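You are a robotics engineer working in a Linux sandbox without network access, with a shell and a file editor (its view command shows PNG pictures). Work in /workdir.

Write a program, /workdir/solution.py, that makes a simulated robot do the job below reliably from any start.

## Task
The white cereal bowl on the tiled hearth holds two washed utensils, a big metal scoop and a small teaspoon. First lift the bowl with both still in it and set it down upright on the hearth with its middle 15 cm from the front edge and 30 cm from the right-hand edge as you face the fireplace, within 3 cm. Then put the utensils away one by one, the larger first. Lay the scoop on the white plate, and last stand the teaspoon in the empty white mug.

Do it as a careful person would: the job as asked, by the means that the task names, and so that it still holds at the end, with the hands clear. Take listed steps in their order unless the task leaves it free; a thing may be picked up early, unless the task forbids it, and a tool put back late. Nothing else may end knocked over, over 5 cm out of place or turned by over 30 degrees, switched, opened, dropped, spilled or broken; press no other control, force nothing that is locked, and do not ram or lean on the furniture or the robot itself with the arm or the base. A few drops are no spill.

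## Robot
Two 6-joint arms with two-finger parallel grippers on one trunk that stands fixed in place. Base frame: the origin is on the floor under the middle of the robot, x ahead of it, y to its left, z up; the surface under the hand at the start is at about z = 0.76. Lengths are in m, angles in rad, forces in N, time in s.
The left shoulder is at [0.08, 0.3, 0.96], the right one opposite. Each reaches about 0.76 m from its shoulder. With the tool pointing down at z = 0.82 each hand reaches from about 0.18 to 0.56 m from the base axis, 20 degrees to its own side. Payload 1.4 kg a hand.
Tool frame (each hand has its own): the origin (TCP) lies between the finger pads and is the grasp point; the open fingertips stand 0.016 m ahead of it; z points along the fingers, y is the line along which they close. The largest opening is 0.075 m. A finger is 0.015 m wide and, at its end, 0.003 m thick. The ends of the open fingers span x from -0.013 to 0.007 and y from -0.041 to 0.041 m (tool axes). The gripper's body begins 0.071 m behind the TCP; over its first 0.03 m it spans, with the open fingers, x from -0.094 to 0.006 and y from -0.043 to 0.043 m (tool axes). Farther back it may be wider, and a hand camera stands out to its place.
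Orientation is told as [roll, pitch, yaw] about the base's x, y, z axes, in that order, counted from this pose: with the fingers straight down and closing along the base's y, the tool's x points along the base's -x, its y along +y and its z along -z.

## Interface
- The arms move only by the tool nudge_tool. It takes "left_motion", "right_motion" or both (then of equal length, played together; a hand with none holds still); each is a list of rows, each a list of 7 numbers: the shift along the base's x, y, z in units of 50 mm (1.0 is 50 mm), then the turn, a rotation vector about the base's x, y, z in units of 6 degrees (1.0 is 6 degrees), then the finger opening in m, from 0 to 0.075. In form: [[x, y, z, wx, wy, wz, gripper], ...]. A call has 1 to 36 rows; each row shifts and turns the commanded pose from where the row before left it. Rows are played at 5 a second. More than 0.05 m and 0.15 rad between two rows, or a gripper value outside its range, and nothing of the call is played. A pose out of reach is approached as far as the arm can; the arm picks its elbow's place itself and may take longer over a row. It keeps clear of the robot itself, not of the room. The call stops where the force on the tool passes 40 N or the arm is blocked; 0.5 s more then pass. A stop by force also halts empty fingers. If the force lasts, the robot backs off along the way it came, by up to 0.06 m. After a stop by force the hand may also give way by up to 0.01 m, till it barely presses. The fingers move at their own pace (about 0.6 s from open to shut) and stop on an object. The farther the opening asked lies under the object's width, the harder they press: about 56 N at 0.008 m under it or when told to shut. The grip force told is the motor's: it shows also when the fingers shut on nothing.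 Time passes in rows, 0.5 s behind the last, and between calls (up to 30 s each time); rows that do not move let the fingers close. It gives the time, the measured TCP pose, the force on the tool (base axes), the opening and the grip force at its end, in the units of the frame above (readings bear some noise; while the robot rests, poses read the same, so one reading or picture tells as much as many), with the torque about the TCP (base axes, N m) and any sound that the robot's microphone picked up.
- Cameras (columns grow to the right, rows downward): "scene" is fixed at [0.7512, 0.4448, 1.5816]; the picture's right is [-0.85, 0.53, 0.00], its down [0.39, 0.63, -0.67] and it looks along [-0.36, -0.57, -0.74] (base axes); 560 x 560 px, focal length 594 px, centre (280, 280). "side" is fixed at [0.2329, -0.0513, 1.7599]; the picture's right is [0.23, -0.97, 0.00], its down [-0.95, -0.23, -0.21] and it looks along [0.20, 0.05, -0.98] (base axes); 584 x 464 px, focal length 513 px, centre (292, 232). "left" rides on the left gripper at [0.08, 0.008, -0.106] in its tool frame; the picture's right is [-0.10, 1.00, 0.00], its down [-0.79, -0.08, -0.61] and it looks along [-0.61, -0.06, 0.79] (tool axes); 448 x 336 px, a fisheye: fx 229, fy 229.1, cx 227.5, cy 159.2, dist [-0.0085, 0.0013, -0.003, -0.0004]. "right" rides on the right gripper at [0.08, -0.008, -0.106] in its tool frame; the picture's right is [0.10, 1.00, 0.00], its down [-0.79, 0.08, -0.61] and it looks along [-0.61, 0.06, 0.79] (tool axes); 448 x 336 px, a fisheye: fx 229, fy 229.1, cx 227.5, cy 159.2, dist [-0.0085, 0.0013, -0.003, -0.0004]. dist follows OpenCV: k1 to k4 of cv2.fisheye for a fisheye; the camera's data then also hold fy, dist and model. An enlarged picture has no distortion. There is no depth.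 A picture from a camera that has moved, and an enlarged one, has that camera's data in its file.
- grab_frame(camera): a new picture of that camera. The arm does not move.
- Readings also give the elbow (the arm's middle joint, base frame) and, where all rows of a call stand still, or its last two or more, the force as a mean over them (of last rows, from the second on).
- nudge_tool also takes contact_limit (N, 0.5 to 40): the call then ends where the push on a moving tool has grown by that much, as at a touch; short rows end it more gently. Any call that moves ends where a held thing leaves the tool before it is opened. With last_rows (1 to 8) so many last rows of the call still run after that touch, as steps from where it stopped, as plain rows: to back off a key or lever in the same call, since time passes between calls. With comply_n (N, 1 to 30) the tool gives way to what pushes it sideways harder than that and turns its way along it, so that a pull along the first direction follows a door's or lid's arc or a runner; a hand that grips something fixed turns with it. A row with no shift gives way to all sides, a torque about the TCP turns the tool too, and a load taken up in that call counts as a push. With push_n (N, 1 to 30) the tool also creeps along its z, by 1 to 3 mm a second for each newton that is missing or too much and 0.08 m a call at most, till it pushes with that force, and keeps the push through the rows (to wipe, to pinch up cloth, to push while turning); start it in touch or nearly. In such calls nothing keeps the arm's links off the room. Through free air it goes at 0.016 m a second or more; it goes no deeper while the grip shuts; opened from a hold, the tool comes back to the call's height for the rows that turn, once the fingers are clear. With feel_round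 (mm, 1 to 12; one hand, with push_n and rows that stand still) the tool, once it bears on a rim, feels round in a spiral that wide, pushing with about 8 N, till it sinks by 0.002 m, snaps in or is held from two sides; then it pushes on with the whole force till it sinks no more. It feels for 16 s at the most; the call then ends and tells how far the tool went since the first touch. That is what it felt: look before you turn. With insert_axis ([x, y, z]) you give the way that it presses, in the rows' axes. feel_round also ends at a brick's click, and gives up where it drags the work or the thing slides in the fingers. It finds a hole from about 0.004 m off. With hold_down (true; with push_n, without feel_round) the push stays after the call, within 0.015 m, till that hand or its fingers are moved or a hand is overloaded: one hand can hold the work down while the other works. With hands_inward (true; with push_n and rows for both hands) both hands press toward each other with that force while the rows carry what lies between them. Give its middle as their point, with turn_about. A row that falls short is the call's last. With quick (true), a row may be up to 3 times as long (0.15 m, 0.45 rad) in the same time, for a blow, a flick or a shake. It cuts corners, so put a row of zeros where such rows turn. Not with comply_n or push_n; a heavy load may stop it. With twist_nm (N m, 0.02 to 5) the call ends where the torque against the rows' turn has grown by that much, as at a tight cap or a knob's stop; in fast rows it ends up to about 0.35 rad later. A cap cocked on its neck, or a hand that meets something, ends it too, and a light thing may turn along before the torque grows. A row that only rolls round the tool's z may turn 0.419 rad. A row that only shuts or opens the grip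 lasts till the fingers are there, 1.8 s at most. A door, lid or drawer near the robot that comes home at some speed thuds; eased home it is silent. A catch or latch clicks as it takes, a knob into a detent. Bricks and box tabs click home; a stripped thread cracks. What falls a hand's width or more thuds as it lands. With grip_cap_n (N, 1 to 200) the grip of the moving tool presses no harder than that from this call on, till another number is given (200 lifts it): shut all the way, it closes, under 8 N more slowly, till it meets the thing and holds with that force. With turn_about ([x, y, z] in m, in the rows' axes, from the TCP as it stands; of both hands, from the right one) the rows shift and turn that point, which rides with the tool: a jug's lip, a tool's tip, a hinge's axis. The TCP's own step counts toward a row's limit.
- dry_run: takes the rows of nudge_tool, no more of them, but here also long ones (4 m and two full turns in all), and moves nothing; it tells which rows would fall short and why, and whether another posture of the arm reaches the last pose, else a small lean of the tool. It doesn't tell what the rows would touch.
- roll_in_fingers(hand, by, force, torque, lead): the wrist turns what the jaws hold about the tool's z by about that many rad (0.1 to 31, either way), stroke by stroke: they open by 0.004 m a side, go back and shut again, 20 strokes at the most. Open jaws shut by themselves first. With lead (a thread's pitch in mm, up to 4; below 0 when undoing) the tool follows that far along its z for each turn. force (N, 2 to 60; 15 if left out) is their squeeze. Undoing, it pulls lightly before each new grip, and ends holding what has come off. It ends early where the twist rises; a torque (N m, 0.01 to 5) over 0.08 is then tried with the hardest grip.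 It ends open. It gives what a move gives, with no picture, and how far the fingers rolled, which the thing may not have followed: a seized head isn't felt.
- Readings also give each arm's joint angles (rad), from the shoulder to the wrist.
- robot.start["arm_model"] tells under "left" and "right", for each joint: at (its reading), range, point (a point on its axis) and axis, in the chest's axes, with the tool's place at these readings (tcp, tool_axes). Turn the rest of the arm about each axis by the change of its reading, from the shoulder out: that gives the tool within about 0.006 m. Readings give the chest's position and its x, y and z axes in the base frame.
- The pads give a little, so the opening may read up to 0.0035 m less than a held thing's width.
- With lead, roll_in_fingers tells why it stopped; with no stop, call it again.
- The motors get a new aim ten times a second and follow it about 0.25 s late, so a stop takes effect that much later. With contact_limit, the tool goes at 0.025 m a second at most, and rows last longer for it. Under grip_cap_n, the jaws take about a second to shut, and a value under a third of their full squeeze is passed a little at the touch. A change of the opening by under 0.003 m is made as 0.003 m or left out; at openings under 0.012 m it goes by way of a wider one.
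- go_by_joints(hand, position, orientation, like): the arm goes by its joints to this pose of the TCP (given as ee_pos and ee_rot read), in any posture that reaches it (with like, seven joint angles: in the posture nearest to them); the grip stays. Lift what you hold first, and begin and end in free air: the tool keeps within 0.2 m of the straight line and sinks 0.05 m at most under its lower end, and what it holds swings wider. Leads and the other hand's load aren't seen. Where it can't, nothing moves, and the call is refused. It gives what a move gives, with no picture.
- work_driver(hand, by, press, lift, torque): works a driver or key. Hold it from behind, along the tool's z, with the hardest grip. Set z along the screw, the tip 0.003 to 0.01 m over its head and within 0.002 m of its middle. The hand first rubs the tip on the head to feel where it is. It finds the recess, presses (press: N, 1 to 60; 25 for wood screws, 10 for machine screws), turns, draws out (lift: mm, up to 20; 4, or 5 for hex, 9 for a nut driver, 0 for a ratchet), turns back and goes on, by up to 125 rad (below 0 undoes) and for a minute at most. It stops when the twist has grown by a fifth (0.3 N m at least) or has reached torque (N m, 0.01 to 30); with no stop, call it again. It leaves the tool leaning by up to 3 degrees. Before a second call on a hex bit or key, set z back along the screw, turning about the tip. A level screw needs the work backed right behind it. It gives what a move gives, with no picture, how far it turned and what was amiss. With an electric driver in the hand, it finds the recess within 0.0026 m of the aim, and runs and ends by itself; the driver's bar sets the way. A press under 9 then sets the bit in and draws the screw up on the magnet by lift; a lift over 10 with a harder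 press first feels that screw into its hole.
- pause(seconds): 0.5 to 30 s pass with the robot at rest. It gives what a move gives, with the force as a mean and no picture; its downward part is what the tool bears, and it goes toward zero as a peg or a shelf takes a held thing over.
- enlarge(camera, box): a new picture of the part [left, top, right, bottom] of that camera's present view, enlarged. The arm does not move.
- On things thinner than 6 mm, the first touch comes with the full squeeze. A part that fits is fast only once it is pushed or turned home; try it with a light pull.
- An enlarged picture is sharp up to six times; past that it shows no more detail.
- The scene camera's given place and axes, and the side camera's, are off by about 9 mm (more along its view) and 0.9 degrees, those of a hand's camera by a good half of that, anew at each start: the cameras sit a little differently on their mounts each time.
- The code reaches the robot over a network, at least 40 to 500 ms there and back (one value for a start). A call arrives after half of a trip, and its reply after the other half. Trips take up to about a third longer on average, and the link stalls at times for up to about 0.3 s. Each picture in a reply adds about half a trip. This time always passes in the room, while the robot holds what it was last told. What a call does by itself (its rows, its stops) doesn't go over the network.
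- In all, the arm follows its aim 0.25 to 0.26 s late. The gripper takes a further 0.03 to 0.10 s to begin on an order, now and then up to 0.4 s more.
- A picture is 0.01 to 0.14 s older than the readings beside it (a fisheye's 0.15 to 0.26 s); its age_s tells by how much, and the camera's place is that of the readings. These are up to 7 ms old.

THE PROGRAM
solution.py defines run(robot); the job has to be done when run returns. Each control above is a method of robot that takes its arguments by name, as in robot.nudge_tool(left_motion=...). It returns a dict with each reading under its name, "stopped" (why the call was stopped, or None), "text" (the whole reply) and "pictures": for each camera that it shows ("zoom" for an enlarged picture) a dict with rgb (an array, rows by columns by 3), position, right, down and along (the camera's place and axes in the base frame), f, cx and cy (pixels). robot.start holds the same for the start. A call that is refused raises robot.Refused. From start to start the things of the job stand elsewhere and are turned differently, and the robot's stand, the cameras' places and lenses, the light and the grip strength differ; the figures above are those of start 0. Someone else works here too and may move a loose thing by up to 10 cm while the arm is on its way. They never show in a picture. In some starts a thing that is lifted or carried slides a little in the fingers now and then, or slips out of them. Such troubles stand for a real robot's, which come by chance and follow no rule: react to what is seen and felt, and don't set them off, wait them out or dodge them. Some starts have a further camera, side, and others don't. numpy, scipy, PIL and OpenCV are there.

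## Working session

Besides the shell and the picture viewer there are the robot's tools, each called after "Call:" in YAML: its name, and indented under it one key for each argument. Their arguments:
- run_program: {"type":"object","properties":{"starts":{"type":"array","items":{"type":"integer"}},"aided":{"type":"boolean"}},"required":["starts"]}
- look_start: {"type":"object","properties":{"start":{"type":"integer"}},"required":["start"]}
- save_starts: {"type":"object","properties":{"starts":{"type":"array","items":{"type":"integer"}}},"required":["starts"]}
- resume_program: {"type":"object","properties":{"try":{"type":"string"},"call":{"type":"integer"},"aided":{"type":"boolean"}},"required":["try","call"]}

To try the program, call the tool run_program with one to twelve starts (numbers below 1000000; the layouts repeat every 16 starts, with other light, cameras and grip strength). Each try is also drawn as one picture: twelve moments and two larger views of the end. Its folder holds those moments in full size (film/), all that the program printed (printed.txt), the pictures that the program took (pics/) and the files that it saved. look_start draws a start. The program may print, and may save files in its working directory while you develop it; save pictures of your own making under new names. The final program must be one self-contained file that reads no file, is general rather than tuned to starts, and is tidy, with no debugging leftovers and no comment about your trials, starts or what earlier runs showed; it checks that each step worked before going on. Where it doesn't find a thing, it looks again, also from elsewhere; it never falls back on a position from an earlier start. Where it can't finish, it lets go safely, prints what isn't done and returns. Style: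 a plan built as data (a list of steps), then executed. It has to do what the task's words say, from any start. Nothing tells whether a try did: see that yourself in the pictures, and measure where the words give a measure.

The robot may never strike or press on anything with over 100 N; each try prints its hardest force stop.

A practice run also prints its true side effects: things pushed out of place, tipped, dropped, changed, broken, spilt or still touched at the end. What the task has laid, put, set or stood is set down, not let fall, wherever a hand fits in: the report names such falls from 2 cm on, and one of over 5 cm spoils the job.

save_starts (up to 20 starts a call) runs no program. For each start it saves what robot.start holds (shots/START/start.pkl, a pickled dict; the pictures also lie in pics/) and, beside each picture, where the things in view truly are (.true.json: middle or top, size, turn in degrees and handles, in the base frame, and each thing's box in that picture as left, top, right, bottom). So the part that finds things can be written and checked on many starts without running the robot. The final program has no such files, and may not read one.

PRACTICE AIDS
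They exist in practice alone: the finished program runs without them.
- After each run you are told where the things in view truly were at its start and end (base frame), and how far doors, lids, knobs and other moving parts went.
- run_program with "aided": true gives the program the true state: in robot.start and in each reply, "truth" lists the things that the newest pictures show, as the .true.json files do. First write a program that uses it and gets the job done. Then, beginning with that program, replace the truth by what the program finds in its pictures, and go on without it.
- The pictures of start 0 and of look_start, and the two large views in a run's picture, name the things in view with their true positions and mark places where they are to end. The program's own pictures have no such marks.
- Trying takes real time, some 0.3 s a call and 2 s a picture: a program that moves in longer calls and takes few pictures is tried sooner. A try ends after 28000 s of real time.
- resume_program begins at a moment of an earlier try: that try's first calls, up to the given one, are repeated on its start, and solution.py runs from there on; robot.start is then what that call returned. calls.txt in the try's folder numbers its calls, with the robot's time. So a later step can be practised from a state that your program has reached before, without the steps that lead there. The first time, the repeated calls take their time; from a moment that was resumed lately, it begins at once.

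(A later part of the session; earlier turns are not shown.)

```bash
cd /workdir && cat src/a_geom.py src/b_tiles.py src/c_shapes.py
```

```text
import contextlib
import copy
from dataclasses import dataclass, replace
from typing import Callable

import cv2
import numpy as np
from scipy import ndimage
from scipy.optimize import least_squares
from scipy.spatial import cKDTree
from scipy.spatial.transform import Rotation

# ----------------------------------------------------------------------------- geometry

UP = np.array([0.0, 0.0, 1.0])
DEG = np.pi / 180


def unit(v):
    v = np.asarray(v, float)
    return v / (np.linalg.norm(v, axis=-1, keepdims=True) + 1e-12)


def heading(angle):
    """Level unit vectors for the given angles."""
    angle = np.asarray(angle, float)
    return np.stack([np.cos(angle), np.sin(angle), 0 * angle], -1)


def turn(vector):
    """Rotation matrices of rotation vectors."""
    vector = np.asarray(vector, float)
    return Rotation.from_rotvec(vector.reshape(-1, 3)).as_matrix().reshape(vector.shape + (3,))


def turn_vector(matrix):
    return Rotation.from_matrix(matrix.reshape(-1, 3, 3)).as_rotvec().reshape(matrix.shape[:-1])


def pose(rotation, place):
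    """4 x 4 transforms from rotations and places."""
    rotation, place = np.asarray(rotation, float), np.asarray(place, float)
    out = np.zeros(np.broadcast_shapes(rotation.shape[:-2], place.shape[:-1]) + (4, 4))
    out[..., :3, :3], out[..., :3, 3], out[..., 3, 3] = rotation, place, 1
    return out


def inverse(t):
    back = np.swapaxes(t[..., :3, :3], -1, -2)
    return pose(back, -np.einsum("...ij,...j->...i", back, t[..., :3, 3]))


def carry(t, points):
    """Points (n x 3) under one transform or a stack of them."""
    return points @ np.swapaxes(t[..., :3, :3], -1, -2) + t[..., None, :3, 3]


def shifted(t, shift):
    return pose(t[..., :3, :3], t[..., :3, 3] + shift)


def nudged(t, step):
    """t shifted by step[:3] and turned about its own origin by step[3:], in the room's axes."""
    return pose(turn(step[..., 3:]) @ t[..., :3, :3], t[..., :3, 3] + step[..., :3])


def step_between(a, b):
    """The step for which nudged(a, step) is b."""
    swing = b[..., :3, :3] @ np.swapaxes(a[..., :3, :3], -1, -2)
    return np.concatenate([b[..., :3, 3] - a[..., :3, 3], turn_vector(swing)], -1)


def combinations(*choices):
    """All ways to pick one value from each list, one to a row."""
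    return np.stack([g.ravel() for g in np.meshgrid(*choices, indexing="ij")], -1).astype(float)


def wrapped(value, period=2 * np.pi):
    return (value + period / 2) % period - period / 2


def peak_offsets(profiles, step):
    """Place (from the middle) and height of the highest peak in each row."""
    rows = np.arange(len(profiles))
    best = profiles[:, 1:-1].argmax(1) + 1
    before, top, after = (profiles[rows, best + k] for k in (-1, 0, 1))
    fine = np.clip(0.5 * (before - after) / np.minimum(before - 2 * top + after, -1e-9), -0.5, 0.5)
    return (best + fine - (profiles.shape[1] - 1) / 2) * step, top


def lookup(image, pixels):
    """Bilinear samples of an image at pixels (... x 2)."""
    flat = pixels.reshape(-1, 2).astype(np.float32)
    count = len(flat)
    flat = np.pad(flat, ((0, -count % 1024 if count else 1024), (0, 0))).reshape(-1, 1024, 2)
    values = cv2.remap(image, flat, None, cv2.INTER_LINEAR, borderMode=cv2.BORDER_REPLICATE)
    values = values.reshape((-1,) + image.shape[2:])[:count]
    return values.reshape(pixels.shape[:-1] + image.shape[2:])


# ----------------------------------------------------------------------------- pictures

class View:
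    """A picture with its lens and its camera's pose (x right, y down, z along the view)."""

    def __init__(self, picture, camera=None):
        self.camera, self.placed = camera, True
        self.rgb = np.asarray(picture["rgb"], np.uint8)
        axes = np.array([picture["right"], picture["down"], picture["along"]], float).T
        self.told = pose(Rotation.from_matrix(axes).as_matrix(), picture["position"])
        self.pose = self.told
        self.focal = np.array([picture["f"], picture.get("fy", picture["f"])], float)
        self.centre = np.array([picture["cx"], picture["cy"]], float) - 0.5
        self.fisheye = picture.get("dist") if picture.get("model") == "fisheye" else None
        self.size = np.array(self.rgb.shape[1::-1])
        log = np.log(cv2.GaussianBlur(np.float32(self.rgb), (0, 0), 0.6) + 10)
        self.light, self.red = log[..., 1].copy(), log[..., 0] - log[..., 1]
        self.hidden = np.zeros(self.red.shape, np.float32)
        self.tiles, self._edges = None, None

    @property
    def place(self):
        return self.pose[:3, 3]

    def pixels(self, points, at=None):
        """Where points of the room show in the picture."""
        at = self.pose if at is None else at
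        local = (points - at[:3, 3]) @ at[:3, :3]
        if self.fisheye is None:
            return self.centre + self.focal * local[..., :2] / np.maximum(local[..., 2:], 1e-4)
        aside = np.linalg.norm(local[..., :2], axis=-1, keepdims=True) + 1e-12
        angle = np.minimum(np.arctan2(aside, local[..., 2:]), 1.4)
        bent = angle * np.polyval(np.r_[self.fisheye[::-1], 1], angle ** 2)
        return self.centre + self.focal * bent * local[..., :2] / aside

    def rays(self, pixels):
        """Directions in the room in which pixels look."""
        flat = (pixels - self.centre) / self.focal
        if self.fisheye is not None:
            bent = np.linalg.norm(flat, axis=-1, keepdims=True) + 1e-12
            angle = bent
            for _ in range(4):
                angle = bent / np.polyval(np.r_[self.fisheye[::-1], 1], angle ** 2)
            flat = flat / bent * np.tan(np.minimum(angle, 1.5))
        return unit(np.concatenate([flat, np.ones_like(flat[..., :1])], -1)) @ self.pose[:3, :3].T

    def inside(self, pixels, margin=2):
        ok = np.all((pixels >= margin) & (pixels <= self.size - 1 - margin), -1)
        if self.fisheye is not None:
            ok &= np.linalg.norm((pixels - self.centre) / self.focal, axis=-1) < 0.98
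        return ok

    def shows(self, points):
        return self.inside(self.pixels(points))

    def sample(self, image, points):
        return lookup(image, self.pixels(points))

    def free(self, pixels):
        """Whether pixels lie in the picture and off the robot."""
        return self.inside(pixels) & (lookup(self.hidden, pixels) < 0.5)

    def detail(self, point):
        """Pixels per metre at a point."""
        return self.focal[0] / np.linalg.norm(point - self.place)

    def slopes(self, blur):
        """Gradients of brightness and redness, scaled so that a step reads as its height."""
        both = cv2.GaussianBlur(np.dstack([self.light, self.red]), (0, 0), blur)
        gain = np.hypot(blur, 1.0) * 2.5 / 8
        return np.dstack([cv2.Sobel(both, -1, 1 - k, k, scale=gain) for k in (0, 1)])

    def edges(self):
        """Pixels of the edges that aren't the robot's, and their normals."""
        if self._edges is None:
            light = cv2.GaussianBlur(np.float32(self.rgb[..., 1]), (0, 0), 2)[..., None]
            slopes = self.slopes(1) * (light + 10) / (light + 30)
            heights = np.hypot(slopes[..., :2], slopes[..., 2:])
            slopes = np.where(heights[..., 1:] > heights[..., :1], slopes[..., 1::2], slopes[..., ::2])
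            least = 1000 * max(0.03, 1.8 * np.median(heights.max(-1)))
            x, y = (np.int16(1000 * slopes[..., k]) for k in (0, 1))
            found = cv2.Canny(x, y, least, 2.2 * least, L2gradient=True) > 0
            self._edges = np.argwhere(found)[:, ::-1], unit(slopes[found])
        pixels, normals = self._edges
        free = self.hidden[pixels[:, 1], pixels[:, 0]] < 0.5
        return pixels[free], normals[free]

    def outline(self, points, tangents):
        """Pixels of points on curves, and the curves' normals in the picture."""
        pixels = self.pixels(points)
        way = unit(self.pixels(points + 1e-3 * tangents) - pixels)
        return pixels, way[..., ::-1] * [1, -1]


def climb(score, start, spread, rounds=6, crowd=120, seed=0):
    """Maximise score (a function of a stack of vectors) by sampling ever closer round the best ones."""
    rng = np.random.default_rng(seed)
    best, shape = np.array(start, float), np.diag(np.square(spread))
    middle, top = best, -np.inf
    for _ in range(rounds):
        tries = np.r_[[best, middle], middle + rng.normal(size=(crowd, len(best))) @ np.linalg.cholesky(shape).T]
        values = score(tries)
        elite = tries[np.argsort(-values)[:crowd // 8]]
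        best, top = elite[0], values.max()
        shape = 0.8 * (elite - middle).T @ (elite - middle) / len(elite) + 0.12 * shape
        middle = elite.mean(0)
    return best, top


def onto_level(origin, directions, height):
    """Where rays meet a level plane."""
    reach = (height - origin[..., 2:]) / np.minimum(directions[..., 2:], -1e-3)
    return origin + directions * reach


def level_grid(middle, half, cell, height):
    """A square raster of points on a level plane; rows go along x, columns along y."""
    steps = np.arange(-half, half + cell / 2, cell)
    x, y = np.meshgrid(middle[0] + steps, middle[1] + steps, indexing="ij")
    return np.stack([x, y, np.full_like(x, height)], -1)


# ----------------------------------------------------------------------------- the tiled hearth

TILE = 0.1235
GROUT = 0.007


def grout_evidence(view, frame, half, cell=0.002):
    """How much each place of a raster on the hearth looks like a joint that runs along y, or along x."""
    points = carry(frame, level_grid((0, 0), half, cell, 0))
    pixels = view.pixels(points)
    seen = view.inside(pixels)
    pale = -lookup(view.red, pixels)
    maps = []
    for axis in (0, 1):
        smooth = ndimage.gaussian_filter(pale, np.roll([0.0015, 0.005], axis) / cell)
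        gap = int(round(1.2 * GROUT / cell))
        ridge = smooth - np.maximum(np.roll(smooth, gap, axis), np.roll(smooth, -gap, axis))
        maps.append((np.clip(ridge - 0.03, 0, 0.12) / 0.12 * seen).astype(np.float32))
    return maps


def guess_tiles(view, middle):
    """A frame on a crossing of the joints near middle, with its axes along them, as the view places it."""
    half, cell = 0.4, 0.002
    weight = np.maximum(*grout_evidence(view, pose(np.eye(3), middle), half, cell))
    places = np.argwhere(weight > 0.3) * cell - half
    angles = np.arange(0, 180) * DEG
    waves = np.exp(2j * np.pi / TILE * (places @ heading(angles)[:, :2].T)).sum(0)
    best = np.argmax(np.abs(waves[:90]) + np.abs(waves[90:]))
    phases = np.angle(waves[[best, best + 90]]) * TILE / (2 * np.pi)
    axes = turn(angles[best] * UP)
    return pose(axes, middle + axes[:, :2] @ phases)


def joint_samples(view, tiles, reach):
    """Points on the joints that the view shows sharply enough, with the directions across them."""
    foot = carry(inverse(tiles), view.place[None])[0]
    lines = np.arange(-int(reach / TILE) - 1, int(reach / TILE) + 2)
    along = (lines[:, None] + np.linspace(0.14, 0.86, 6)).ravel()
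    a, b = (g.ravel() for g in np.meshgrid(lines, along))
    cells = np.r_[np.c_[a, b], np.c_[b, a]] + np.round(foot[:2] / TILE)
    points = carry(tiles, np.c_[cells * TILE, np.zeros(len(cells))])
    across = np.repeat(tiles[:3, :2].T, len(a), 0)
    width = np.linalg.norm(view.pixels(points + GROUT * across) - view.pixels(points), axis=1)
    keep = view.shows(points) & (width > 1.0) & (np.linalg.norm(points - view.place, axis=1) < reach)
    return points[keep], across[keep]


def fit_to_tiles(view, tiles, start, spread, ranges=(0.024, 0.012, 0.006, 0.004)):
    """Camera pose that lays the joints on the picture, near start.

    Returns the pose, the number of joint pieces that agree and the pose's information matrix.
    """
    view.pose = start
    reach = 0.5 + 1.3 * (start[2, 3] - tiles[2, 3])
    prior = np.diag(np.repeat(spread, 3) ** -2.0)
    count, information = 0, prior
    for span in ranges:
        points, across = joint_samples(view, tiles, reach)
        if len(points) < 12:
            return view.pose, 0, prior
        cell, gap = 0.001, int(round(1.2 * GROUT / 0.001))
        offsets = np.arange(-int(span / cell) - gap, int(span / cell) + gap + 1) * cell
        lengthwise = np.cross(UP, across)[:, None, None] * np.linspace(-0.008, 0.008, 5)[:, None]
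        patch = points[:, None, None] + across[:, None, None] * offsets[:, None, None] + lengthwise
        pale = ndimage.gaussian_filter1d(-view.sample(view.red, patch).mean(2), 2.0, axis=1)
        before, after = pale[:, :-2 * gap], pale[:, 2 * gap:]
        shift, _ = peak_offsets(pale[:, gap:-gap] - (before + after) / 2, cell)
        ridge = pale[:, gap:-gap] - np.maximum(before, after)
        strength = ridge[np.arange(len(points)), np.rint(shift / cell + ridge.shape[1] // 2).astype(int)]
        found = strength > 0.06
        if found.sum() < 12:
            return view.pose, 0, prior
        points, across = points[found], across[found]
        rays = unit(points + across * shift[found, None] - view.place) @ view.pose[:3, :3]
        per_metre = np.linalg.norm(view.pixels(points + 1e-3 * across) - view.pixels(points), axis=1) * 1e3
        noise = np.hypot(0.0004, 0.4 / per_metre)

        def misses(at):
            hits = onto_level(at[:3, 3], rays @ at[:3, :3].T, tiles[2, 3])
            return np.sum((hits - points) * across, 1)

        for scale in span * np.array([0.5, 0.3, 0.2, 0.15]):
            miss = misses(view.pose)
            slopes = np.array([misses(nudged(view.pose, 1e-5 * e)) - miss for e in np.eye(6)]).T / 1e-5
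            weight = 1 / (1 + (miss / np.maximum(scale, 1.5 * noise)) ** 2) ** 2 / noise ** 2
            information = slopes.T @ (slopes * weight[:, None]) + prior
            pull = slopes.T @ (weight * miss) + prior @ step_between(start, view.pose)
            view.pose = nudged(view.pose, -np.linalg.solve(information, pull))
        count = int(np.sum(np.abs(misses(view.pose)) < 2 * noise))
    return view.pose, count, information


def search_tiles(view, tiles, start, pivot, span):
    """Poses within span of turning about pivot that roughly lay the joints on the picture, best first."""
    view.pose = start
    half, cell = 0.5, 0.002
    foot = np.round(carry(inverse(tiles), view.place[None])[0] / TILE) * [TILE, TILE, 0]
    frame = tiles @ pose(np.eye(3), foot)
    rng = np.random.default_rng(0)
    steps = np.arange(-span, span + 1e-6, 1.2 * DEG)
    swings = np.stack(np.meshgrid(steps, steps, steps, indexing="ij"), -1).reshape(-1, 3)
    rotations = turn(swings)
    poses = pose(rotations, pivot - rotations @ pivot) @ start
    local = inverse(frame) @ poses
    score = np.zeros(len(poses))
    for axis, evidence in enumerate(grout_evidence(view, frame, half, cell)):
        places = np.argwhere(evidence > 0.5) * cell - half
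        points = carry(frame, np.c_[places, np.zeros(len(places))])
        weight = np.linalg.norm(points - view.place, axis=1) ** -2.0
        if len(points) < 50:
            continue
        rays = (points[rng.choice(len(points), 250, p=weight / weight.sum())] - view.place) @ start[:3, :3]
        hits = onto_level(local[:, None, :3, 3], rays @ np.swapaxes(local[:, :3, :3], 1, 2), 0)
        score += np.exp(-0.5 * (wrapped(hits[..., axis], TILE) / 0.006) ** 2).mean(1)
    cube = score.reshape((len(steps),) * 3)
    peaks = np.flatnonzero((cube == ndimage.maximum_filter(cube, 3)).ravel())
    return poses[peaks[np.argsort(-score[peaks])][:3]]


# ----------------------------------------------------------------------------- shapes of the things

def resampled(corners, spacing):
    """Evenly spaced points on a polyline."""
    corners = np.asarray(corners, float)
    run = np.r_[0, np.cumsum(np.linalg.norm(np.diff(corners, axis=0), axis=1))]
    stops = np.linspace(0, run[-1], max(2, int(run[-1] / spacing) + 1))
    return np.stack([np.interp(stops, run, column) for column in corners.T], -1)


def revolved(profile):
    """Points on the surface that a profile (radius, height) sweeps about z."""
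    rings = [r * heading(np.linspace(0, 2 * np.pi, int(r * 3000) + 2)) + h * UP
             for r, h in resampled(profile, 0.002)]
    return np.concatenate(rings)


def table_values(table, cells):
    """Entries of a 3-d table at the nearest cells; 1 outside it."""
    flat = cells.reshape(-1, 3).T
    return ndimage.map_coordinates(table, flat, order=0, cval=1.0).reshape(cells.shape[:-1])


def ring(radius, height):
    return radius * heading(np.linspace(0, 2 * np.pi, 90)) + height * UP


def strand(line, radii=0.0, facing=(0, 0, 0), outward=0.0, least=-0.05):
    """Pieces of an outline: a sharp edge along a line, or both sides of a row of balls with these radii.

    A piece shows only on the side it faces (in the thing's axes, plus outward from its z axis), by at least least.
    Columns: middle (3), direction (3), radius, its growth, side, facing (3), least, length.
    """
    radii = np.broadcast_to(radii, len(line))
    run = np.r_[0, np.cumsum(np.linalg.norm(np.diff(np.c_[line, radii], axis=0), axis=1))]
    rows = resampled(np.c_[line, radii], min(0.003, run[-1] / 12))
    middles, steps = (rows[1:] + rows[:-1]) / 2, np.diff(rows, axis=0)
    lengths = np.linalg.norm(steps[:, :3], axis=1)
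    faces = np.add(facing, outward * unit(middles[:, :3] * [1, 1, 0]))
    return np.concatenate([np.c_[middles[:, :3], unit(steps[:, :3]), middles[:, 3], steps[:, 3] / lengths,
                                 0 * lengths + side, faces, 0 * lengths + least, np.linalg.norm(steps, axis=1)]
                           for side in ((1, -1) if radii.any() else (1,))])


def lathe(profile, axis=UP):
    """Outline of a surface of revolution, given as (radius, place along the axis)."""
    radius, along = ndimage.gaussian_filter1d(resampled(profile, 0.002), 2, axis=0, mode="nearest").T
    slope = np.gradient(radius, along)
    pieces = strand(along[:, None] * axis, radius)
    slope = np.interp(pieces[:, :3] @ axis, along, slope)
    pieces[:, :3] += (pieces[:, 6] * slope)[:, None] * axis
    pieces[:, 6], pieces[:, 7] = pieces[:, 6] * np.hypot(1, slope), slope / np.hypot(1, slope)
    return pieces


class Shape:
    """A surface in its own frame, with its outline, a table of distances to it and a coarse cover of balls."""

    CELL, RANGE = 0.002, 0.07

    def __init__(self, surface, outline, thickness, spacing):
        self.surface, self.outline = surface, np.concatenate(outline)
        self.length = self.outline[:, -1].sum()
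        self.middle = (surface.min(0) + surface.max(0)) / 2
        self.reach = np.linalg.norm(surface - self.middle, axis=1).max()
        self.low = surface.min(0) - self.RANGE
        empty = np.ones(((surface.max(0) + self.RANGE - self.low) / self.CELL).astype(int) + 2, bool)
        empty[tuple(np.rint((surface - self.low) / self.CELL).astype(int).T)] = False
        self.table = (ndimage.distance_transform_edt(empty) * self.CELL - thickness / 2).astype(np.float32)
        _, picks = np.unique(np.floor(surface / spacing), axis=0, return_index=True)
        self.balls = np.c_[surface[picks], np.full(len(picks), thickness / 2)]

    def distance(self, at, points):
        return table_values(self.table, ((points - at[:3, 3]) @ at[:3, :3] - self.low) / self.CELL)

    def contour(self, eyes, every):
        """Points, directions and seen lengths of the outline's pieces, from eyes in the thing's frame."""
        pieces = np.split(self.outline[::every], [3, 6, 7, 8, 9, 12, 13], 1)
        middle, way, radius, growth, side, facing, least, length = pieces
        far = np.linalg.norm(middle - eyes[:, None], axis=-1, keepdims=True)
        sight = (middle - eyes[:, None]) / far
        cosine = np.sum(sight * way, -1, keepdims=True)
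        sine = np.sqrt(np.maximum(1 - cosine ** 2, 1e-6))
        lengthwise = (way - cosine * sight) / sine
        back = -radius / far
        along = (-growth - back * cosine) / sine
        rest = 1 - back ** 2 - along ** 2
        normal = back * sight + along * lengthwise + side * np.sqrt(np.abs(rest)) * np.cross(sight, lengthwise)
        shows = (rest > 0) & (np.sum(facing * np.where(radius > 0, normal, -sight), -1, keepdims=True) > least)
        return middle + radius * normal, np.cross(sight, normal), (every * length * sine * shows)[..., 0]


# Crockery: the origin is under the middle, the profile runs through the middle of the wall.
BOWL_PROFILE = [(0, 0.007), (0.033, 0.007), (0.045, 0.015), (0.056, 0.026), (0.064, 0.04), (0.07, 0.054),
                (0.073, 0.066)]
PLATE_PROFILE = [(0, 0.007), (0.064, 0.007), (0.08, 0.012), (0.098, 0.018)]
MUG_PROFILE = [(0, 0.006), (0.037, 0.006), (0.0375, 0.093)]
GLASS_PROFILE = [(0, 0.002), (0.034, 0.002), (0.039, 0.091)]
SHAKER_PROFILE = [(0, 0.002), (0.019, 0.002), (0.016, 0.055), (0.014, 0.08), (0, 0.086)]
MUG_HANDLE = [(0.038, 0, 0.078), (0.058, 0, 0.081), (0.071, 0, 0.067), (0.071, 0, 0.046), (0.057, 0, 0.029),
              (0.038, 0, 0.024)]

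# Scoop: the origin is where the handle meets the back plate, x runs along the handle, z to the open side.
SCOOP_SECTIONS = np.array(  # x, half width, height of the edge, height of the keel
    [(0, 0.0353, 0.012, -0.018), (-0.03, 0.0372, 0.015, -0.016), (-0.06, 0.0375, 0.0163, -0.0145),
     (-0.08, 0.0372, 0.0155, -0.013), (-0.1, 0.0353, 0.012, -0.012), (-0.113, 0.032, 0.007, -0.010),
     (-0.123, 0.0245, 0.002, -0.008), (-0.13, 0.013, -0.003, -0.007), (-0.133, 0, -0.006, -0.006)])
SCOOP_HANDLE = np.array([(0, 0.008), (0.018, 0.007), (0.04, 0.008), (0.06, 0.0095), (0.074, 0.0097),
                         (0.082, 0.0075), (0.087, 0)])  # x, radius

# Teaspoon: the origin is its middle, x runs toward the hollow's tip, z to the hollow's open side.
SPOON_SECTIONS = np.array(  # x, half width, height
    [(-0.07, 0.001, 0.003), (-0.066, 0.0042, 0.003), (-0.055, 0.0042, 0.0025), (-0.03, 0.0031, 0.004),
     (0, 0.0021, 0.0058), (0.016, 0.0015, 0.005), (0.025, 0.003, 0.0026), (0.033, 0.011, 0.0015),
     (0.044, 0.0143, 0.0005), (0.056, 0.0121, 0.0006), (0.0665, 0.007, 0.0008), (0.07, 0, 0.0015)])


def scoop_surface():
    arc = np.linspace(0, np.pi, 60)
    parts = [revolved(SCOOP_HANDLE[:, ::-1])[:, [2, 0, 1]]]
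    for x, width, edge, keel in resampled(SCOOP_SECTIONS, 0.002):
        parts.append(np.c_[0 * arc + x, width * np.cos(arc), edge + (keel - edge) * np.sin(arc) ** 0.8])
    back = parts[1]
    return np.concatenate(parts + [back[0] * UP + (back - back[0] * UP) * k for k in np.linspace(0, 1, 16)])


def spoon_surface():
    across = np.linspace(-1, 1, 15)
    return np.concatenate([np.c_[0 * across + x, width * across,
                                 height - max(0, width - 0.005) * 0.7 * (1 - across ** 2)]
                           for x, width, height in resampled(SPOON_SECTIONS, 0.002)])


def scoop_outline():
    x, width, edge, keel = SCOOP_SECTIONS.T
    arc = np.linspace(0, np.pi, 30)
    back = np.c_[0 * arc, width[0] * np.cos(arc), edge[0] + (keel - edge)[0] * np.sin(arc) ** 0.8]
    return [strand(np.c_[x, side * width, edge], facing=(0, side, 1), least=-1) for side in (1, -1)] + [
        strand(back[[0, -1]]), strand(back, facing=(1, 0, -1), least=-0.65),
        strand(np.c_[x, 0 * x, keel + width][:4], width[:4], -UP), lathe(SCOOP_HANDLE[:, ::-1], np.eye(3)[0])]


def spoon_outline():
    x, width, height = SPOON_SECTIONS[6:].T
    keel = height - np.maximum(width - 0.005, 0) * 0.7 + 0.001
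    return [strand(SPOON_SECTIONS * [1, side, 1]) for side in (1, -1)] + [
        strand(np.c_[x, 0 * x, keel], 0.001, -UP, least=0.85)]


SHAPES = {
    "bowl": Shape(np.r_[revolved(BOWL_PROFILE), revolved([(0.032, 0.002), (0.032, 0.007)])],
                  [strand(ring(*BOWL_PROFILE[-1]), 0.002, UP, least=-0.1), lathe(np.add(BOWL_PROFILE[2:], (0.002, -0.001)))],
                  0.004, 0.022),
    "plate": Shape(revolved(PLATE_PROFILE), [strand(ring(*PLATE_PROFILE[-1]), 0.002, outward=1)], 0.004, 0.03),
    "mug": Shape(np.concatenate([revolved(MUG_PROFILE)] + [resampled(MUG_HANDLE, 0.002) + (0, y, 0)
                                                           for y in (-0.005, 0, 0.005)]),
                 [strand(ring(0.038, 0.094), 0.002), lathe([(0.0383, 0.005), (0.04, 0.093)]),
                  strand(ring(0.0373, 0.002), outward=1), strand(np.array(MUG_HANDLE), 0.0065)], 0.005, 0.02),
    "glass": Shape(revolved(GLASS_PROFILE), [strand(ring(*GLASS_PROFILE[-1])), strand(ring(*GLASS_PROFILE[1])),
                                             lathe(GLASS_PROFILE[1:])], 0.004, 0.02),
    "shaker": Shape(revolved(SHAKER_PROFILE),
                    [lathe([(0.0178, 0.004), (0.0162, 0.051)]), strand(ring(0.0178, 0.004), outward=1),
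                     strand(ring(0.016, 0.068), outward=1), strand(ring(0.0158, 0.08))], 0.004, 0.012),
    "scoop": Shape(scoop_surface(), scoop_outline(), 0.002, 0.014),
    "spoon": Shape(spoon_surface(), spoon_outline(), 0.002, 0.008),
}
```

```bash
cd /workdir && cat src/d_kin.py src/e_body.py src/f_arm.py src/g_room.py
```

```text
# ----------------------------------------------------------------------------- arm kinematics

FINGERS_DOWN = np.diag([-1.0, 1.0, -1.0])
MOVING = [0, 1, 3, 4, 5, 6]
LEAST_BEND = 0.52  # with a straighter elbow the readings can't be trusted


class Linkage:
    """Kinematics of one arm: a turntable, three pitch joints, a wrist swing and a roll."""

    def __init__(self, model, chest):
        self.at = np.array(model["at"])[MOVING]
        self.low, self.high = np.array(model["range"])[MOVING].T
        self.points = np.array(model["point"])[MOVING] + chest
        self.axes = unit(np.array(model["axis"])[MOVING])
        rotation = Rotation.from_matrix(np.array(model["tool_axes"]).T).as_matrix()
        self.home = pose(rotation, np.array(model["tcp"]) + chest)
        base, shoulder, elbow, forearm_end, swing, roll = self.points
        wrist = roll + self.axes[5] * ((swing - roll) @ self.axes[5])
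        self.base = np.r_[base[:2], shoulder[2]]
        self.offset = np.linalg.norm(shoulder - self.base)
        self.lengths = np.linalg.norm(np.diff([shoulder, elbow, forearm_end, wrist], axis=0), axis=1)
        self.wrist_in_tool = carry(inverse(self.home), wrist[None])[0]
        self.zero, _ = self._angles(self.home)
        moved = [self._angles(self.tool(self.at + 0.01 * e))[0] - self.zero for e in np.eye(6)]
        self.signs = np.sign(np.diag(moved))

    def _angles(self, tool):
        """Joint angles up to sign and zero, and the elbow's bend (below 0: beyond a straight arm)."""
        wrist = tool[..., :3, :3] @ self.wrist_in_tool + tool[..., :3, 3] - self.base
        azimuth = np.arctan2(wrist[..., 1], wrist[..., 0])
        out = heading(azimuth)
        side = np.cross(UP, out)
        along = tool[..., :3, 2]
        hand = np.arctan2(np.sum(along * out, -1), -along[..., 2])
        upper, fore, last = self.lengths
        r = np.sum(wrist * out, -1) - self.offset - last * np.sin(hand)
        h = wrist[..., 2] + last * np.cos(hand)
        span = np.hypot(r, h)
        bend = np.arccos(np.clip((span ** 2 - upper ** 2 - fore ** 2) / (2 * upper * fore), -1, 1))
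        lift = np.arctan2(h, r) + np.arctan2(fore * np.sin(bend), upper + fore * np.cos(bend))
        swing = np.arcsin(np.clip(np.sum(along * side, -1), -1, 1))
        hinge = unit(np.cross(side, along))
        roll = np.arctan2(np.sum(hinge * tool[..., :3, 1], -1), np.sum(hinge * tool[..., :3, 0], -1))
        return np.stack([azimuth, lift, bend, hand - lift + bend, swing, roll], -1), np.where(
            bend > 0, bend, 10 * (upper + fore - span))

    def joints(self, tool):
        """Joint angles for tool poses, and their least distance from a limit (below 0: out of reach)."""
        angles, bend = self._angles(tool)
        joints = self.at + self.signs * wrapped(angles - self.zero)
        margin = np.minimum(joints - self.low, self.high - joints).min(-1)
        return joints, np.minimum(margin, bend - LEAST_BEND)

    def frames(self, joints):
        """How each link has moved from its place in the model."""
        moved, result = np.eye(4), []
        for k in range(6):
            rotation = turn((joints[..., k, None] - self.at[k]) * self.axes[k])
            moved = moved @ pose(rotation, self.points[k] - rotation @ self.points[k])
            result.append(moved)
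        return result

    def tool(self, joints):
        return self.frames(joints)[-1] @ self.home

    def hinges(self, joints):
        """Points and axes of the six joints."""
        frames = np.stack(self.frames(joints), -3)
        axes = np.einsum("...kij,kj->...ki", frames[..., :3, :3], self.axes)
        return np.einsum("...kij,kj->...ki", frames[..., :3, :3], self.points) + frames[..., :3, 3], axes


def read_pose(reply, side):
    rotation = Rotation.from_euler("xyz", reply[side + "_ee_rot"]).as_matrix() @ FINGERS_DOWN
    return pose(rotation, reply[side + "_ee_pos"])


def tool_pose(place, azimuth, lean, roll=0.0):
    """A tool that leans forward from straight down, toward azimuth, and is rolled about its own axis."""
    azimuth, lean, roll = (np.asarray(a, float)[..., None] for a in (azimuth, lean, roll))
    return pose(turn(azimuth * UP) @ turn(lean * [0, -1, 0]) @ FINGERS_DOWN @ turn(roll * UP), place)


# Balls (x, y, z, radius) that cover the hand, in the tool frame; a finger's y counts from its pad.
FINGER_BALLS = np.array(
    [(0, 0.002, 0.011, 0.0045), (-0.002, 0.003, 0.001, 0.006), (-0.002, 0.006, -0.013, 0.007),
     (-0.015, 0.006, -0.015, 0.007), (-0.003, 0.010, -0.030, 0.010), (-0.022, 0.010, -0.030, 0.009),
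     (-0.004, 0.014, -0.046, 0.011), (-0.024, 0.014, -0.045, 0.011), (-0.042, 0.014, -0.044, 0.011)]
    + [(x, 0.016, z, 0.012) for x in (-0.005, -0.025, -0.045, -0.064, -0.083) for z in (-0.062, -0.082)])
PALM_BALLS = np.array(
    [(x, y, -0.086, 0.016) for x in (-0.009, -0.033, -0.056, -0.079) for y in (-0.028, 0, 0.028)]
    + [(-0.044, 0, -0.122, 0.033), (-0.044, 0, -0.166, 0.04), (-0.088, 0, -0.112, 0.021),
       (0.09, 0, -0.119, 0.026), (0.055, 0, -0.122, 0.014), (0.03, 0, -0.124, 0.012),
       (0.005, 0, -0.126, 0.012)])

# Balls on the arm: the share of each of the six joints' points in the ball's middle, and its radius.
UPPER_ARM_BALLS = [(0, 1 - k, k, 0, 0, 0, 0.045) for k in np.linspace(0, 0.8, 5)]
LIMB_BALLS = np.array(
    [(0, 0, 0, 0.5, 0.5, 0, 0.04), (0, 0, 0, 0, 1, 0, 0.056), (0, 0, 0, 0, 0, 1, 0.04)]
    + [(0, 0, 1 - k, k, 0, 0, 0.045) for k in np.linspace(0, 1, 6)] + UPPER_ARM_BALLS)


def hand_balls(opening):
    finger = FINGER_BALLS + [0, opening / 2, 0, 0]
    return np.r_[finger, finger * [1, -1, 1, 1], PALM_BALLS]


# A finger's outline as its hand's camera sees it: up the outer side, over the tip, down the pad.
FINGER_OUTLINE = [(0.005, 0.016, -0.030), (0.005, 0.013, -0.023), (0.005, 0.0102, -0.017),
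                  (0.005, 0.0077, -0.0105), (0.005, 0.0057, 0.002), (0.005, 0.0035, 0.0135),
                  (0.005, 0.0025, 0.0156), (0.005, 0.0005, 0.0156), (-0.0045, 0, 0.0152), (-0.011, 0, 0.009),
                  (-0.018, 0, 0.002), (-0.0215, 0, -0.0035)]


def finger_shift(views, mount, opening):
    """Where the fingers really are in the tool frame, from pictures taken with the hand wide open."""
    line = resampled(FINGER_OUTLINE, 0.0012) + [0, opening / 2, 0]
    lines = [line, line * [1, -1, 1]]
    points = np.concatenate(lines)
    tangents = np.concatenate([unit(np.gradient(part, axis=0)) for part in lines])
    lens = copy.copy(views[0])
    lens.pose = mount

    def scorer(blur):
        slopes = [view.slopes(blur) for view in views]

        def score(steps):
            pixels, normals = lens.outline(carry(nudged(np.eye(4), steps), points), tangents)
            found = np.array([lookup(table, pixels) for table in slopes])
            across = found[..., :2] * normals[..., :1] + found[..., 2:] * normals[..., 1:]
            return np.tanh(np.linalg.norm(across * [2, 3], axis=-1)).mean((0, 2)) - 20 * np.sum(steps[:, 3:] ** 2, 1)
        return score

    shifts = combinations(*[np.arange(-0.02, 0.021, 0.002)] * 3, 0, 0, 0)
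    step = shifts[np.concatenate([*map(scorer(2), np.array_split(shifts, 10))]).argmax()]
    for blur, spread in ((1.4, 0.0015), (0.7, 0.0005)):
        step, _ = climb(scorer(blur), step, [spread] * 3 + [0.004] * 3)
    return nudged(np.eye(4), step)


# ----------------------------------------------------------------------------- one arm

WIDE = 0.075
# How far the readings may be off: joint zeros, the arm's mount, the hand's mount, sag of the joints.
FLAW_SPREAD = np.array([0.02] * 6 + [0.015] * 3 + [0.012] * 3 + [0.008] * 3 + [0.01] * 3
                       + [0.003] * 3 + [0.01] * 3)
LINK_MASSES = np.array([0, 1.4, 1.0, 0.45, 0.4, 0.6])
STIFFNESS = np.array([90, 90, 90, 10, 10, 10])  # of the joints, N m / rad
WEIGHTS = {"bowl": (4.0, (0, 0, 0.03)), "scoop": (0.9, (-0.03, 0, 0)), "spoon": (0.2, (0, 0, 0))}  # N, and where
MOST_LEAD = np.repeat([0.018, 0.07], 3)
FRICTION = 0.012  # how far the joints' friction lets the hand trail
BRISK, EASY, STEADY, GENTLE = (0.04, 0.12), (0.025, 0.08), (0.014, 0.05), (0.006, 0.025)  # shift and turn per row


def line(start, end, count=12):
    """Poses from start to end, shifting and turning evenly."""
    return nudged(start, np.linspace(0, 1, count)[:, None] * step_between(start, end))


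def sizes(step):
    """Length of the shift and angle of the turn."""
    return np.linalg.norm(step.reshape(step.shape[:-1] + (2, 3)), axis=-1)


def paced(aims, pace):
    """One pose for each row along these aims, easing in and out."""
    steps = step_between(aims[:-1], aims[1:])
    effort = np.r_[0, np.cumsum(np.max(sizes(steps) / pace, -1) + 1e-9)]
    rows = np.arange(1, int(effort[-1]) + 5)
    speed = np.minimum(np.minimum(rows, rows[::-1]) / 4, 1)
    stops = np.interp(np.cumsum(speed) / speed.sum() * effort[-1], effort, np.arange(len(aims)))
    whole = np.minimum(stops.astype(int), len(steps) - 1)
    return nudged(aims[whole], steps[whole] * (stops - whole)[:, None])


class Arm:
    """Keeps apart what an arm is told (aim), what it reads (read) and where its fingers truly are (tool)."""

    def __init__(self, robot, side):
        self.robot, self.side = robot, side
        self.link = Linkage(robot.start["arm_model"][side], np.array(robot.start["chest position"]))
        self.note(robot.start)
        self.aim, self.opening = self.read, WIDE
        self.mount = inverse(self.read) @ View(robot.start["pictures"][side]).told
        self.fingers = np.eye(4)
        self.information, self.evidence = np.diag(FLAW_SPREAD ** -2.0), np.zeros(len(FLAW_SPREAD))
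        self.flaws, self.leftover = np.zeros(len(FLAW_SPREAD)), np.zeros(6)
        self.hold({})

    def hold(self, load):
        """Reckon with these things in the hand (name: pose in the tool frame)."""
        self.load, self.bearing, self.dropped = load, bool(load), False

    def note(self, reply):
        self.read = read_pose(reply, self.side)
        self.width = reply[self.side + "_width"]

    def _effects(self, read):
        """How each of the arm's flaws moves the hand away from a read pose."""
        points, axes = self.link.hinges(self.link.joints(read)[0])
        tcp, rotation = read[..., None, :3, 3], np.swapaxes(read[..., :3, :3], -1, -2)
        by_joint = np.concatenate([np.cross(axes, tcp - points), axes], -1)
        palm = carry(read, np.array([[-0.044, 0, -0.09]]))
        middles = np.concatenate([(points[..., :3, :] + points[..., 1:4, :]) / 2, points[..., 4:, :], palm], -2)
        levers = middles[..., None, :, :] - points[..., :, None, :]
        weights = -9.8 * np.triu(np.tile(LINK_MASSES, (6, 1)))[..., None] * UP
        torques = np.sum(np.cross(levers, weights).sum(-2) * axes, -1, keepdims=True)
        room, none = np.eye(3) + 0 * rotation, 0 * rotation
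        parts = [(room, none), (np.cross(room, tcp - self.link.base), room), (rotation, none), (none, rotation)]
        rows = [by_joint] + [np.concatenate(part, -1) for part in parts] + [by_joint * torques]
        return np.swapaxes(np.concatenate(rows, -2), -1, -2)

    def _error(self, read):
        return self._effects(read) @ self.flaws + self.leftover

    @property
    def camera(self):
        return nudged(self.read, self._error(self.read)) @ self.mount

    @property
    def tool(self):
        return self.truly(self.read)

    def truly(self, read):
        """Where the fingers are at these readings."""
        return nudged(read, self._error(read)) @ self.fingers

    def doubt(self):
        """Spread of the camera's angle, as far as the flaws are still unknown."""
        effects = self._effects(self.read)
        return np.sqrt(np.trace((effects @ np.linalg.solve(self.information, effects.T))[3:, 3:]))

    def learn(self, camera, information):
        """Take in where a picture showed the hand's camera to be."""
        seen, effects = step_between(self.read, camera @ inverse(self.mount)), self._effects(self.read)
        lever = np.eye(6)
        lever[:3, 3:] = np.cross(np.eye(3), self.read[:3, 3] - camera[:3, 3]).T
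        blur = lever @ np.linalg.inv(information) @ lever.T
        whim = np.diag([0.001] * 3 + [0.004] * 3) ** 2 * (16 if self.load else 1)
        weight = np.linalg.inv(blur + whim)
        if not self.load:
            self.information += effects.T @ weight @ effects
            self.evidence += effects.T @ weight @ seen
            self.flaws = np.linalg.solve(self.information, self.evidence)
        self.leftover = whim @ weight @ (seen - effects @ self.flaws)

    def correct(self, camera):
        """Take the hand's camera to be here for now, without learning from it."""
        self.leftover = step_between(self.read, camera @ inverse(self.mount)) - self._effects(self.read) @ self.flaws

    def reading_for(self, tool):
        """What the arm reads when its fingers are at tool."""
        nominal = tool @ inverse(self.fingers)
        return nudged(nominal, -self._error(nudged(nominal, -self._error(nominal))))

    def sag(self, read, load=None):
        """How far the weight of a load (by default the one it bears) pulls the soft arm from its aim."""
        joints = self.link.joints(read)[0]
        points, axes = self.link.hinges(joints)
        torques = np.zeros(joints.shape)
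        for name, held in (load or self.load).items() if load or self.bearing else ():
            weight, middle = WEIGHTS[name]
            torques += np.sum(np.cross(carry(read @ held, np.array([middle])) - points, -weight * UP) * axes, -1)
        return step_between(self.link.tool(joints - torques / STIFFNESS), self.link.tool(joints))

    def margin(self, tool):
        """How far within the joints' limits a stack of poses lies."""
        margin = self.link.joints(tool)[1]
        near = (margin > -0.8) & (margin < 0.6)
        if near.any():
            margin[near] = self.link.joints(nudged(tool[near] @ inverse(self.fingers),
                                                   -self._error(tool[near])))[1]
        return margin

    def balls(self, tool, opening):
        """Balls (x, y, z, radius) that cover the hand, the wrist and the forearm."""
        hand = hand_balls(opening)
        points, _ = self.link.hinges(self.link.joints(tool)[0])
        limbs = np.einsum("bk,...kj->...bj", LIMB_BALLS[:, :6], points)
        middles = np.concatenate([carry(tool, hand[:, :3]), limbs], -2)
        radii = np.broadcast_to(np.r_[hand[:, 3], LIMB_BALLS[:, 6]], middles.shape[:-1])
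        return np.concatenate([middles, radii[..., None]], -1)

    def play(self, aims):
        """Send the arm through these aims, one to a row. Returns why it stopped early, or None."""
        steps = step_between(np.r_[[self.aim], aims[:-1]], aims) / np.repeat([0.05, 6 * DEG], 3)
        rows = np.c_[steps, np.full(len(steps), self.opening)].tolist()
        reply = self.robot.nudge_tool(**{self.side + "_motion": rows})
        self.note(reply)
        self.aim = aims[-1]
        if reply["stopped"]:
            self.dropped |= "left the tool" in reply["stopped"]
            self.bearing &= not self.dropped
            self.aim_anew(reply[self.side + "_joint angles"])
        return reply["stopped"]

    def aim_anew(self, joints):
        """After a stop the aim is no longer known: set one that holds the arm where it is."""
        self.aim = nudged(self.read, -self.sag(self.read))
        angles = Rotation.from_matrix(self.aim[:3, :3] @ FINGERS_DOWN).as_euler("xyz")
        with contextlib.suppress(self.robot.Refused):
            self.note(self.robot.go_by_joints(hand=self.side, position=self.aim[:3, 3].tolist(),
                                              orientation=angles.tolist(), like=list(joints)))

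    def follow(self, path, pace, keep_lead=False):
        """Move the fingers along a path that begins about where they are, easing in and out.

        The aim runs ahead of the soft arm; keep_lead keeps that lead, for a move that goes on the same way.
        """
        reads = self.reading_for(path[1:])
        lead = np.clip(step_between(self.read, self.aim) + self.sag(self.read), -MOST_LEAD, MOST_LEAD) * keep_lead
        rows = paced(np.r_[[self.aim], nudged(reads, lead - self.sag(reads))], pace)
        if len(rows) <= 36:
            return self.play(rows)
        half = len(path) // 2
        return self.follow(path[:half + 1], pace) or self.follow(path[half:], pace)

    def lift(self, height):
        """Take up a load's weight and raise it. Returns why it stopped early, or None.

        An arm that rests far under its aim counts as blocked, so the aim eases back as far as friction allows.
        """
        goal, over = self.reading_for(shifted(self.tool, height * UP)), FRICTION
        for _ in range(3):
            sag = self.sag(goal)
            top = shifted(nudged(goal, -sag), over * UP)
            rest = nudged(top, np.r_[-2 * FRICTION * UP, 0.2 * sag[3:]])
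            rows = paced(np.array([self.aim, nudged(self.read, -sag), top]), GENTLE)
            stop = self.play(np.r_[rows[-31:], [top], line(top, rest, 4)])
            short = goal[2, 3] - self.read[2, 3]
            if stop or short < 0.008:
                break
            over += short
        return stop

    def miss(self, tool):
        """Distance from a pose; a turn counts by what it moves 0.1 m away."""
        return np.max(sizes(step_between(self.tool, tool)) * [1, 0.1])

    def reach(self, tool, within):
        """Go straight to a pose, making up on the way for what the arm trails."""
        way = line(self.tool, tool)
        short = np.clip(1 - 0.015 / max(self.miss(tool), 1e-6), 0, 1)
        stop = self.follow(line(way[0], way[int(short * 11)]), GENTLE) if short > 0.3 else None
        for _ in range(3):
            if stop or self.miss(tool) < within:
                break
            stop = self.follow(line(self.tool, tool), GENTLE, keep_lead=True)
        return stop

    def set_fingers(self, *openings):
        """Go through these openings, one to a row, with the arm at rest."""
        self.opening = openings[-1]
        rows = [[0.0] * 6 + [float(opening)] for opening in openings + openings[-1:] * 2]
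        self.note(self.robot.nudge_tool(**{self.side + "_motion": rows}))

# ----------------------------------------------------------------------------- room to move

LEVEL = 0.76
TRUNK = np.array([(-0.15, -0.42, 0), (0.12, 0.42, 0.88)])
SAFE = 0.03  # distance to keep on the way
BARRED = 20  # the cost of what must not be done


class Room:
    """What is known to stand on the hearth: the job's things, and whatever else as a table of distances."""

    LOW, HIGH, CELL = np.array([0.0, -0.8, LEVEL]), np.array([1.15, 0.8, LEVEL + 0.4]), 0.01

    def __init__(self):
        self.things, self.hearth, self.failed_grasps = {}, None, []
        self.clutter = np.ones((2, 2, 2), np.float32)

    def having(self, **things):
        """The same room with things elsewhere, or gone (None)."""
        other = copy.copy(self)
        other.things = {name: at for name, at in {**self.things, **things}.items() if at is not None}
        return other

    def middle(self, name):
        return carry(self.things[name], SHAPES[name].middle[None])[0]

    def within(self, name, support):
        """Whether a utensil's middle is well inside the rim of a piece of crockery."""
        if name not in self.things or support not in self.things:
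            return False
        offset = self.middle(name) - self.things[support][:3, 3]
        return np.hypot(*offset[:2]) < {"bowl": 0.065, "plate": 0.055, "mug": 0.036}[support] and offset[2] > 0.012

    def gaps(self, balls, spare=None, floor=True):
        """Free distance round each ball; spare holds balls of the other arm."""
        points = balls[..., :3]
        gaps = np.linalg.norm(points - np.clip(points, *TRUNK), axis=-1)
        if floor:
            gaps = np.minimum(gaps, points[..., 2] - LEVEL)
        gaps = np.minimum(gaps, table_values(self.clutter, (points - self.LOW) / self.CELL))
        for name, at in self.things.items():
            gaps = np.minimum(gaps, SHAPES[name].distance(at, points))
        if spare is not None:
            gaps = np.minimum(gaps, cKDTree(spare[:, :3]).query(points, distance_upper_bound=0.2)[0] - 0.07)
        return gaps - balls[..., 3]

    def arm_gaps(self, arm, tools, opening, spare=None):
        """Free distance round the arm at these poses; the fingertips may come closer than the rest."""
        balls = arm.balls(tools, opening)
        tips = np.linalg.norm(balls[..., :3] - tools[..., None, :3, 3], axis=-1) < opening / 2 + 0.015
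        return (self.gaps(balls, spare) + 0.005 * tips)[..., :-len(UPPER_ARM_BALLS)].min(-1)

    def load_gaps(self, tools, load, floor=True):
        """Free distance round the things that a hand carries (name: pose in the tool frame)."""
        gaps = np.ones(tools.shape[:-2])
        for name, held in load.items():
            balls = SHAPES[name].balls
            middles = carry(tools @ held, balls[:, :3])
            cover = np.concatenate([middles, 0 * middles[..., :1] + balls[:, 3:]], -1)
            gaps = np.minimum(gaps, self.gaps(cover, floor=floor).min(-1))
        return gaps


def ground(points, things, wider=0.0):
    """Height of what lies under these points: hearth, plate or bowl, the last two so much wider."""
    height = np.full(points.shape[:-1], LEVEL)
    for name, profile in (("plate", PLATE_PROFILE), ("bowl", BOWL_PROFILE)):
        if name in things:
            radius, top = np.array(profile).T
            local = (points - things[name][:3, 3]) @ things[name][:3, :3]
            out = np.hypot(local[..., 0], local[..., 1])
            above = np.interp(out, radius, top + 0.002) - local[..., 2]
            height = np.where(out < radius[-1] + wider, np.maximum(height, points[..., 2] + above), height)
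    return height


def path_risks(paths, gaps):
    """How badly paths keep their distance, wherever their ends allow it; BARRED or more if they come too close."""
    steps = np.linalg.norm(np.diff(paths[..., :3, 3], axis=1), axis=-1)
    run = np.concatenate([0 * steps[:, :1], np.cumsum(steps, 1)], 1)
    wanted = np.minimum(gaps[:, :1] + 0.15 * run, gaps[:, -1:] + 0.15 * (run[:, -1:] - run))
    lack = np.maximum(np.minimum(wanted, SAFE) - gaps, 0).max(1)
    return 60 * lack + 3000 * lack ** 2 + BARRED * (np.minimum(wanted - 0.006, SAFE / 2) > gaps).any(1)


def free_route(arm, room, start, end, load, spare):
    """A path on which the joints run evenly from start to end, with a detour if need be; and its cost."""
    first, last = arm.link.joints(arm.reading_for(np.array([start, end])))[0]
    low = np.minimum.reduce([arm.link.low + 0.08, first, last])
    high = np.maximum.reduce([arm.link.high - 0.08, first, last])
    share = np.linspace(0, 1, 31)[:, None]
    rng = np.random.default_rng(0)
    best = None, np.inf
    for size in (0.25, 0.5, 0.9, 0.5, 0.9):
        detours = size * rng.normal(size=(60, 2, 1, 6)) * rng.uniform(0, 1, (60, 1, 1, 1)) * [0.5, 1, 1, 1, 1, 0.7]
        detours[:12] = 0
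        detours[:12, 0, 0, 1] = -size * np.linspace(0, 1.5, 12)
        joints = np.clip(first + share * (last - first) + detours[:, 0] * np.sin(np.pi * share) ** 0.8
                         + 0.4 * detours[:, 1] * np.sin(2 * np.pi * share), low, high)
        reads = arm.link.tool(joints)
        paths = arm.truly(reads)
        gaps = np.minimum(room.arm_gaps(arm, paths, arm.opening, spare), room.load_gaps(paths, load))
        astray = np.abs(arm.link.joints(reads)[0] - joints).max((1, 2)) > 0.05
        astray |= joints[..., 2].min(1) < min(LEAST_BEND, first[2], last[2]) - 0.05
        costs = path_risks(paths, gaps) + np.linalg.norm(detours, axis=(1, 3))[:, 0] + BARRED * astray
        best = min(best, (paths[costs.argmin()], costs.min()), key=lambda pair: pair[1])
        if best[1] < 2 * size:
            break
    return best


def level_route(arm, room, start, end, load, spare):
    """A path that keeps the bowl level, as low and straight as the room allows; and its cost."""
    middle = pose(np.eye(3), load["bowl"][:3, 3])
    share = np.linspace(0, 1, 31)[:, None]
    travel = np.clip((share - 0.07) / 0.86, 0, 1)
    once, twice, axes = np.sin(np.pi * travel), np.sin(2 * np.pi * travel), np.eye(6)
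    bends = np.array([np.clip(np.minimum(share, 1 - share) / 0.2, 0, 1) * axes[2], once * axes[0], once * axes[1],
                      once * axes[5], twice * axes[0], twice * axes[1]])
    whole = step_between(start @ middle, end @ middle)

    def paths_for(detours, way):
        steps = travel * way + np.tensordot(np.c_[np.abs(detours[:, 0]), detours[:, 1:]], bends, 1)
        return nudged(start @ middle, steps) @ inverse(middle)

    def costs_of(detours, way):
        paths = paths_for(detours, way)
        margins = arm.margin(paths)
        short = min(0.05, margins[0, 0] - 0.03, margins[0, -1] - 0.03) - margins.min(1)
        short = np.maximum(short, np.abs(np.diff(arm.link.joints(paths)[0], axis=1)).max((1, 2)) - 0.5)
        costs, ok = 2 * BARRED + short, short < 0
        if ok.any():
            gaps = np.minimum(room.arm_gaps(arm, paths[ok], 0.01, spare), room.load_gaps(paths[ok], load, floor=False))
            costs[ok] = path_risks(paths[ok], gaps)
        return costs + np.abs(detours) @ [70, 1.5, 1.5, 0.3, 2, 2]

    rough = combinations([0, 0.04, 0.08], [-0.12, -0.06, 0, 0.06], [-0.1, -0.05, 0, 0.05, 0.1], [-0.6, 0, 0.6], 0, 0)
    best = None, np.inf
    for way in [whole, whole - 2 * np.pi * np.sign(whole[5]) * axes[5]][:1 + (abs(whole[5]) > 2.2)]:
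        detour, top = climb(lambda detours: -costs_of(detours, way), rough[costs_of(rough, way).argmin()],
                            [0.015, 0.02, 0.02, 0.25, 0.015, 0.015], rounds=3, crowd=48)
        best = min(best, (paths_for(detour[None], way)[0], -top), key=lambda pair: pair[1])
    return best
```

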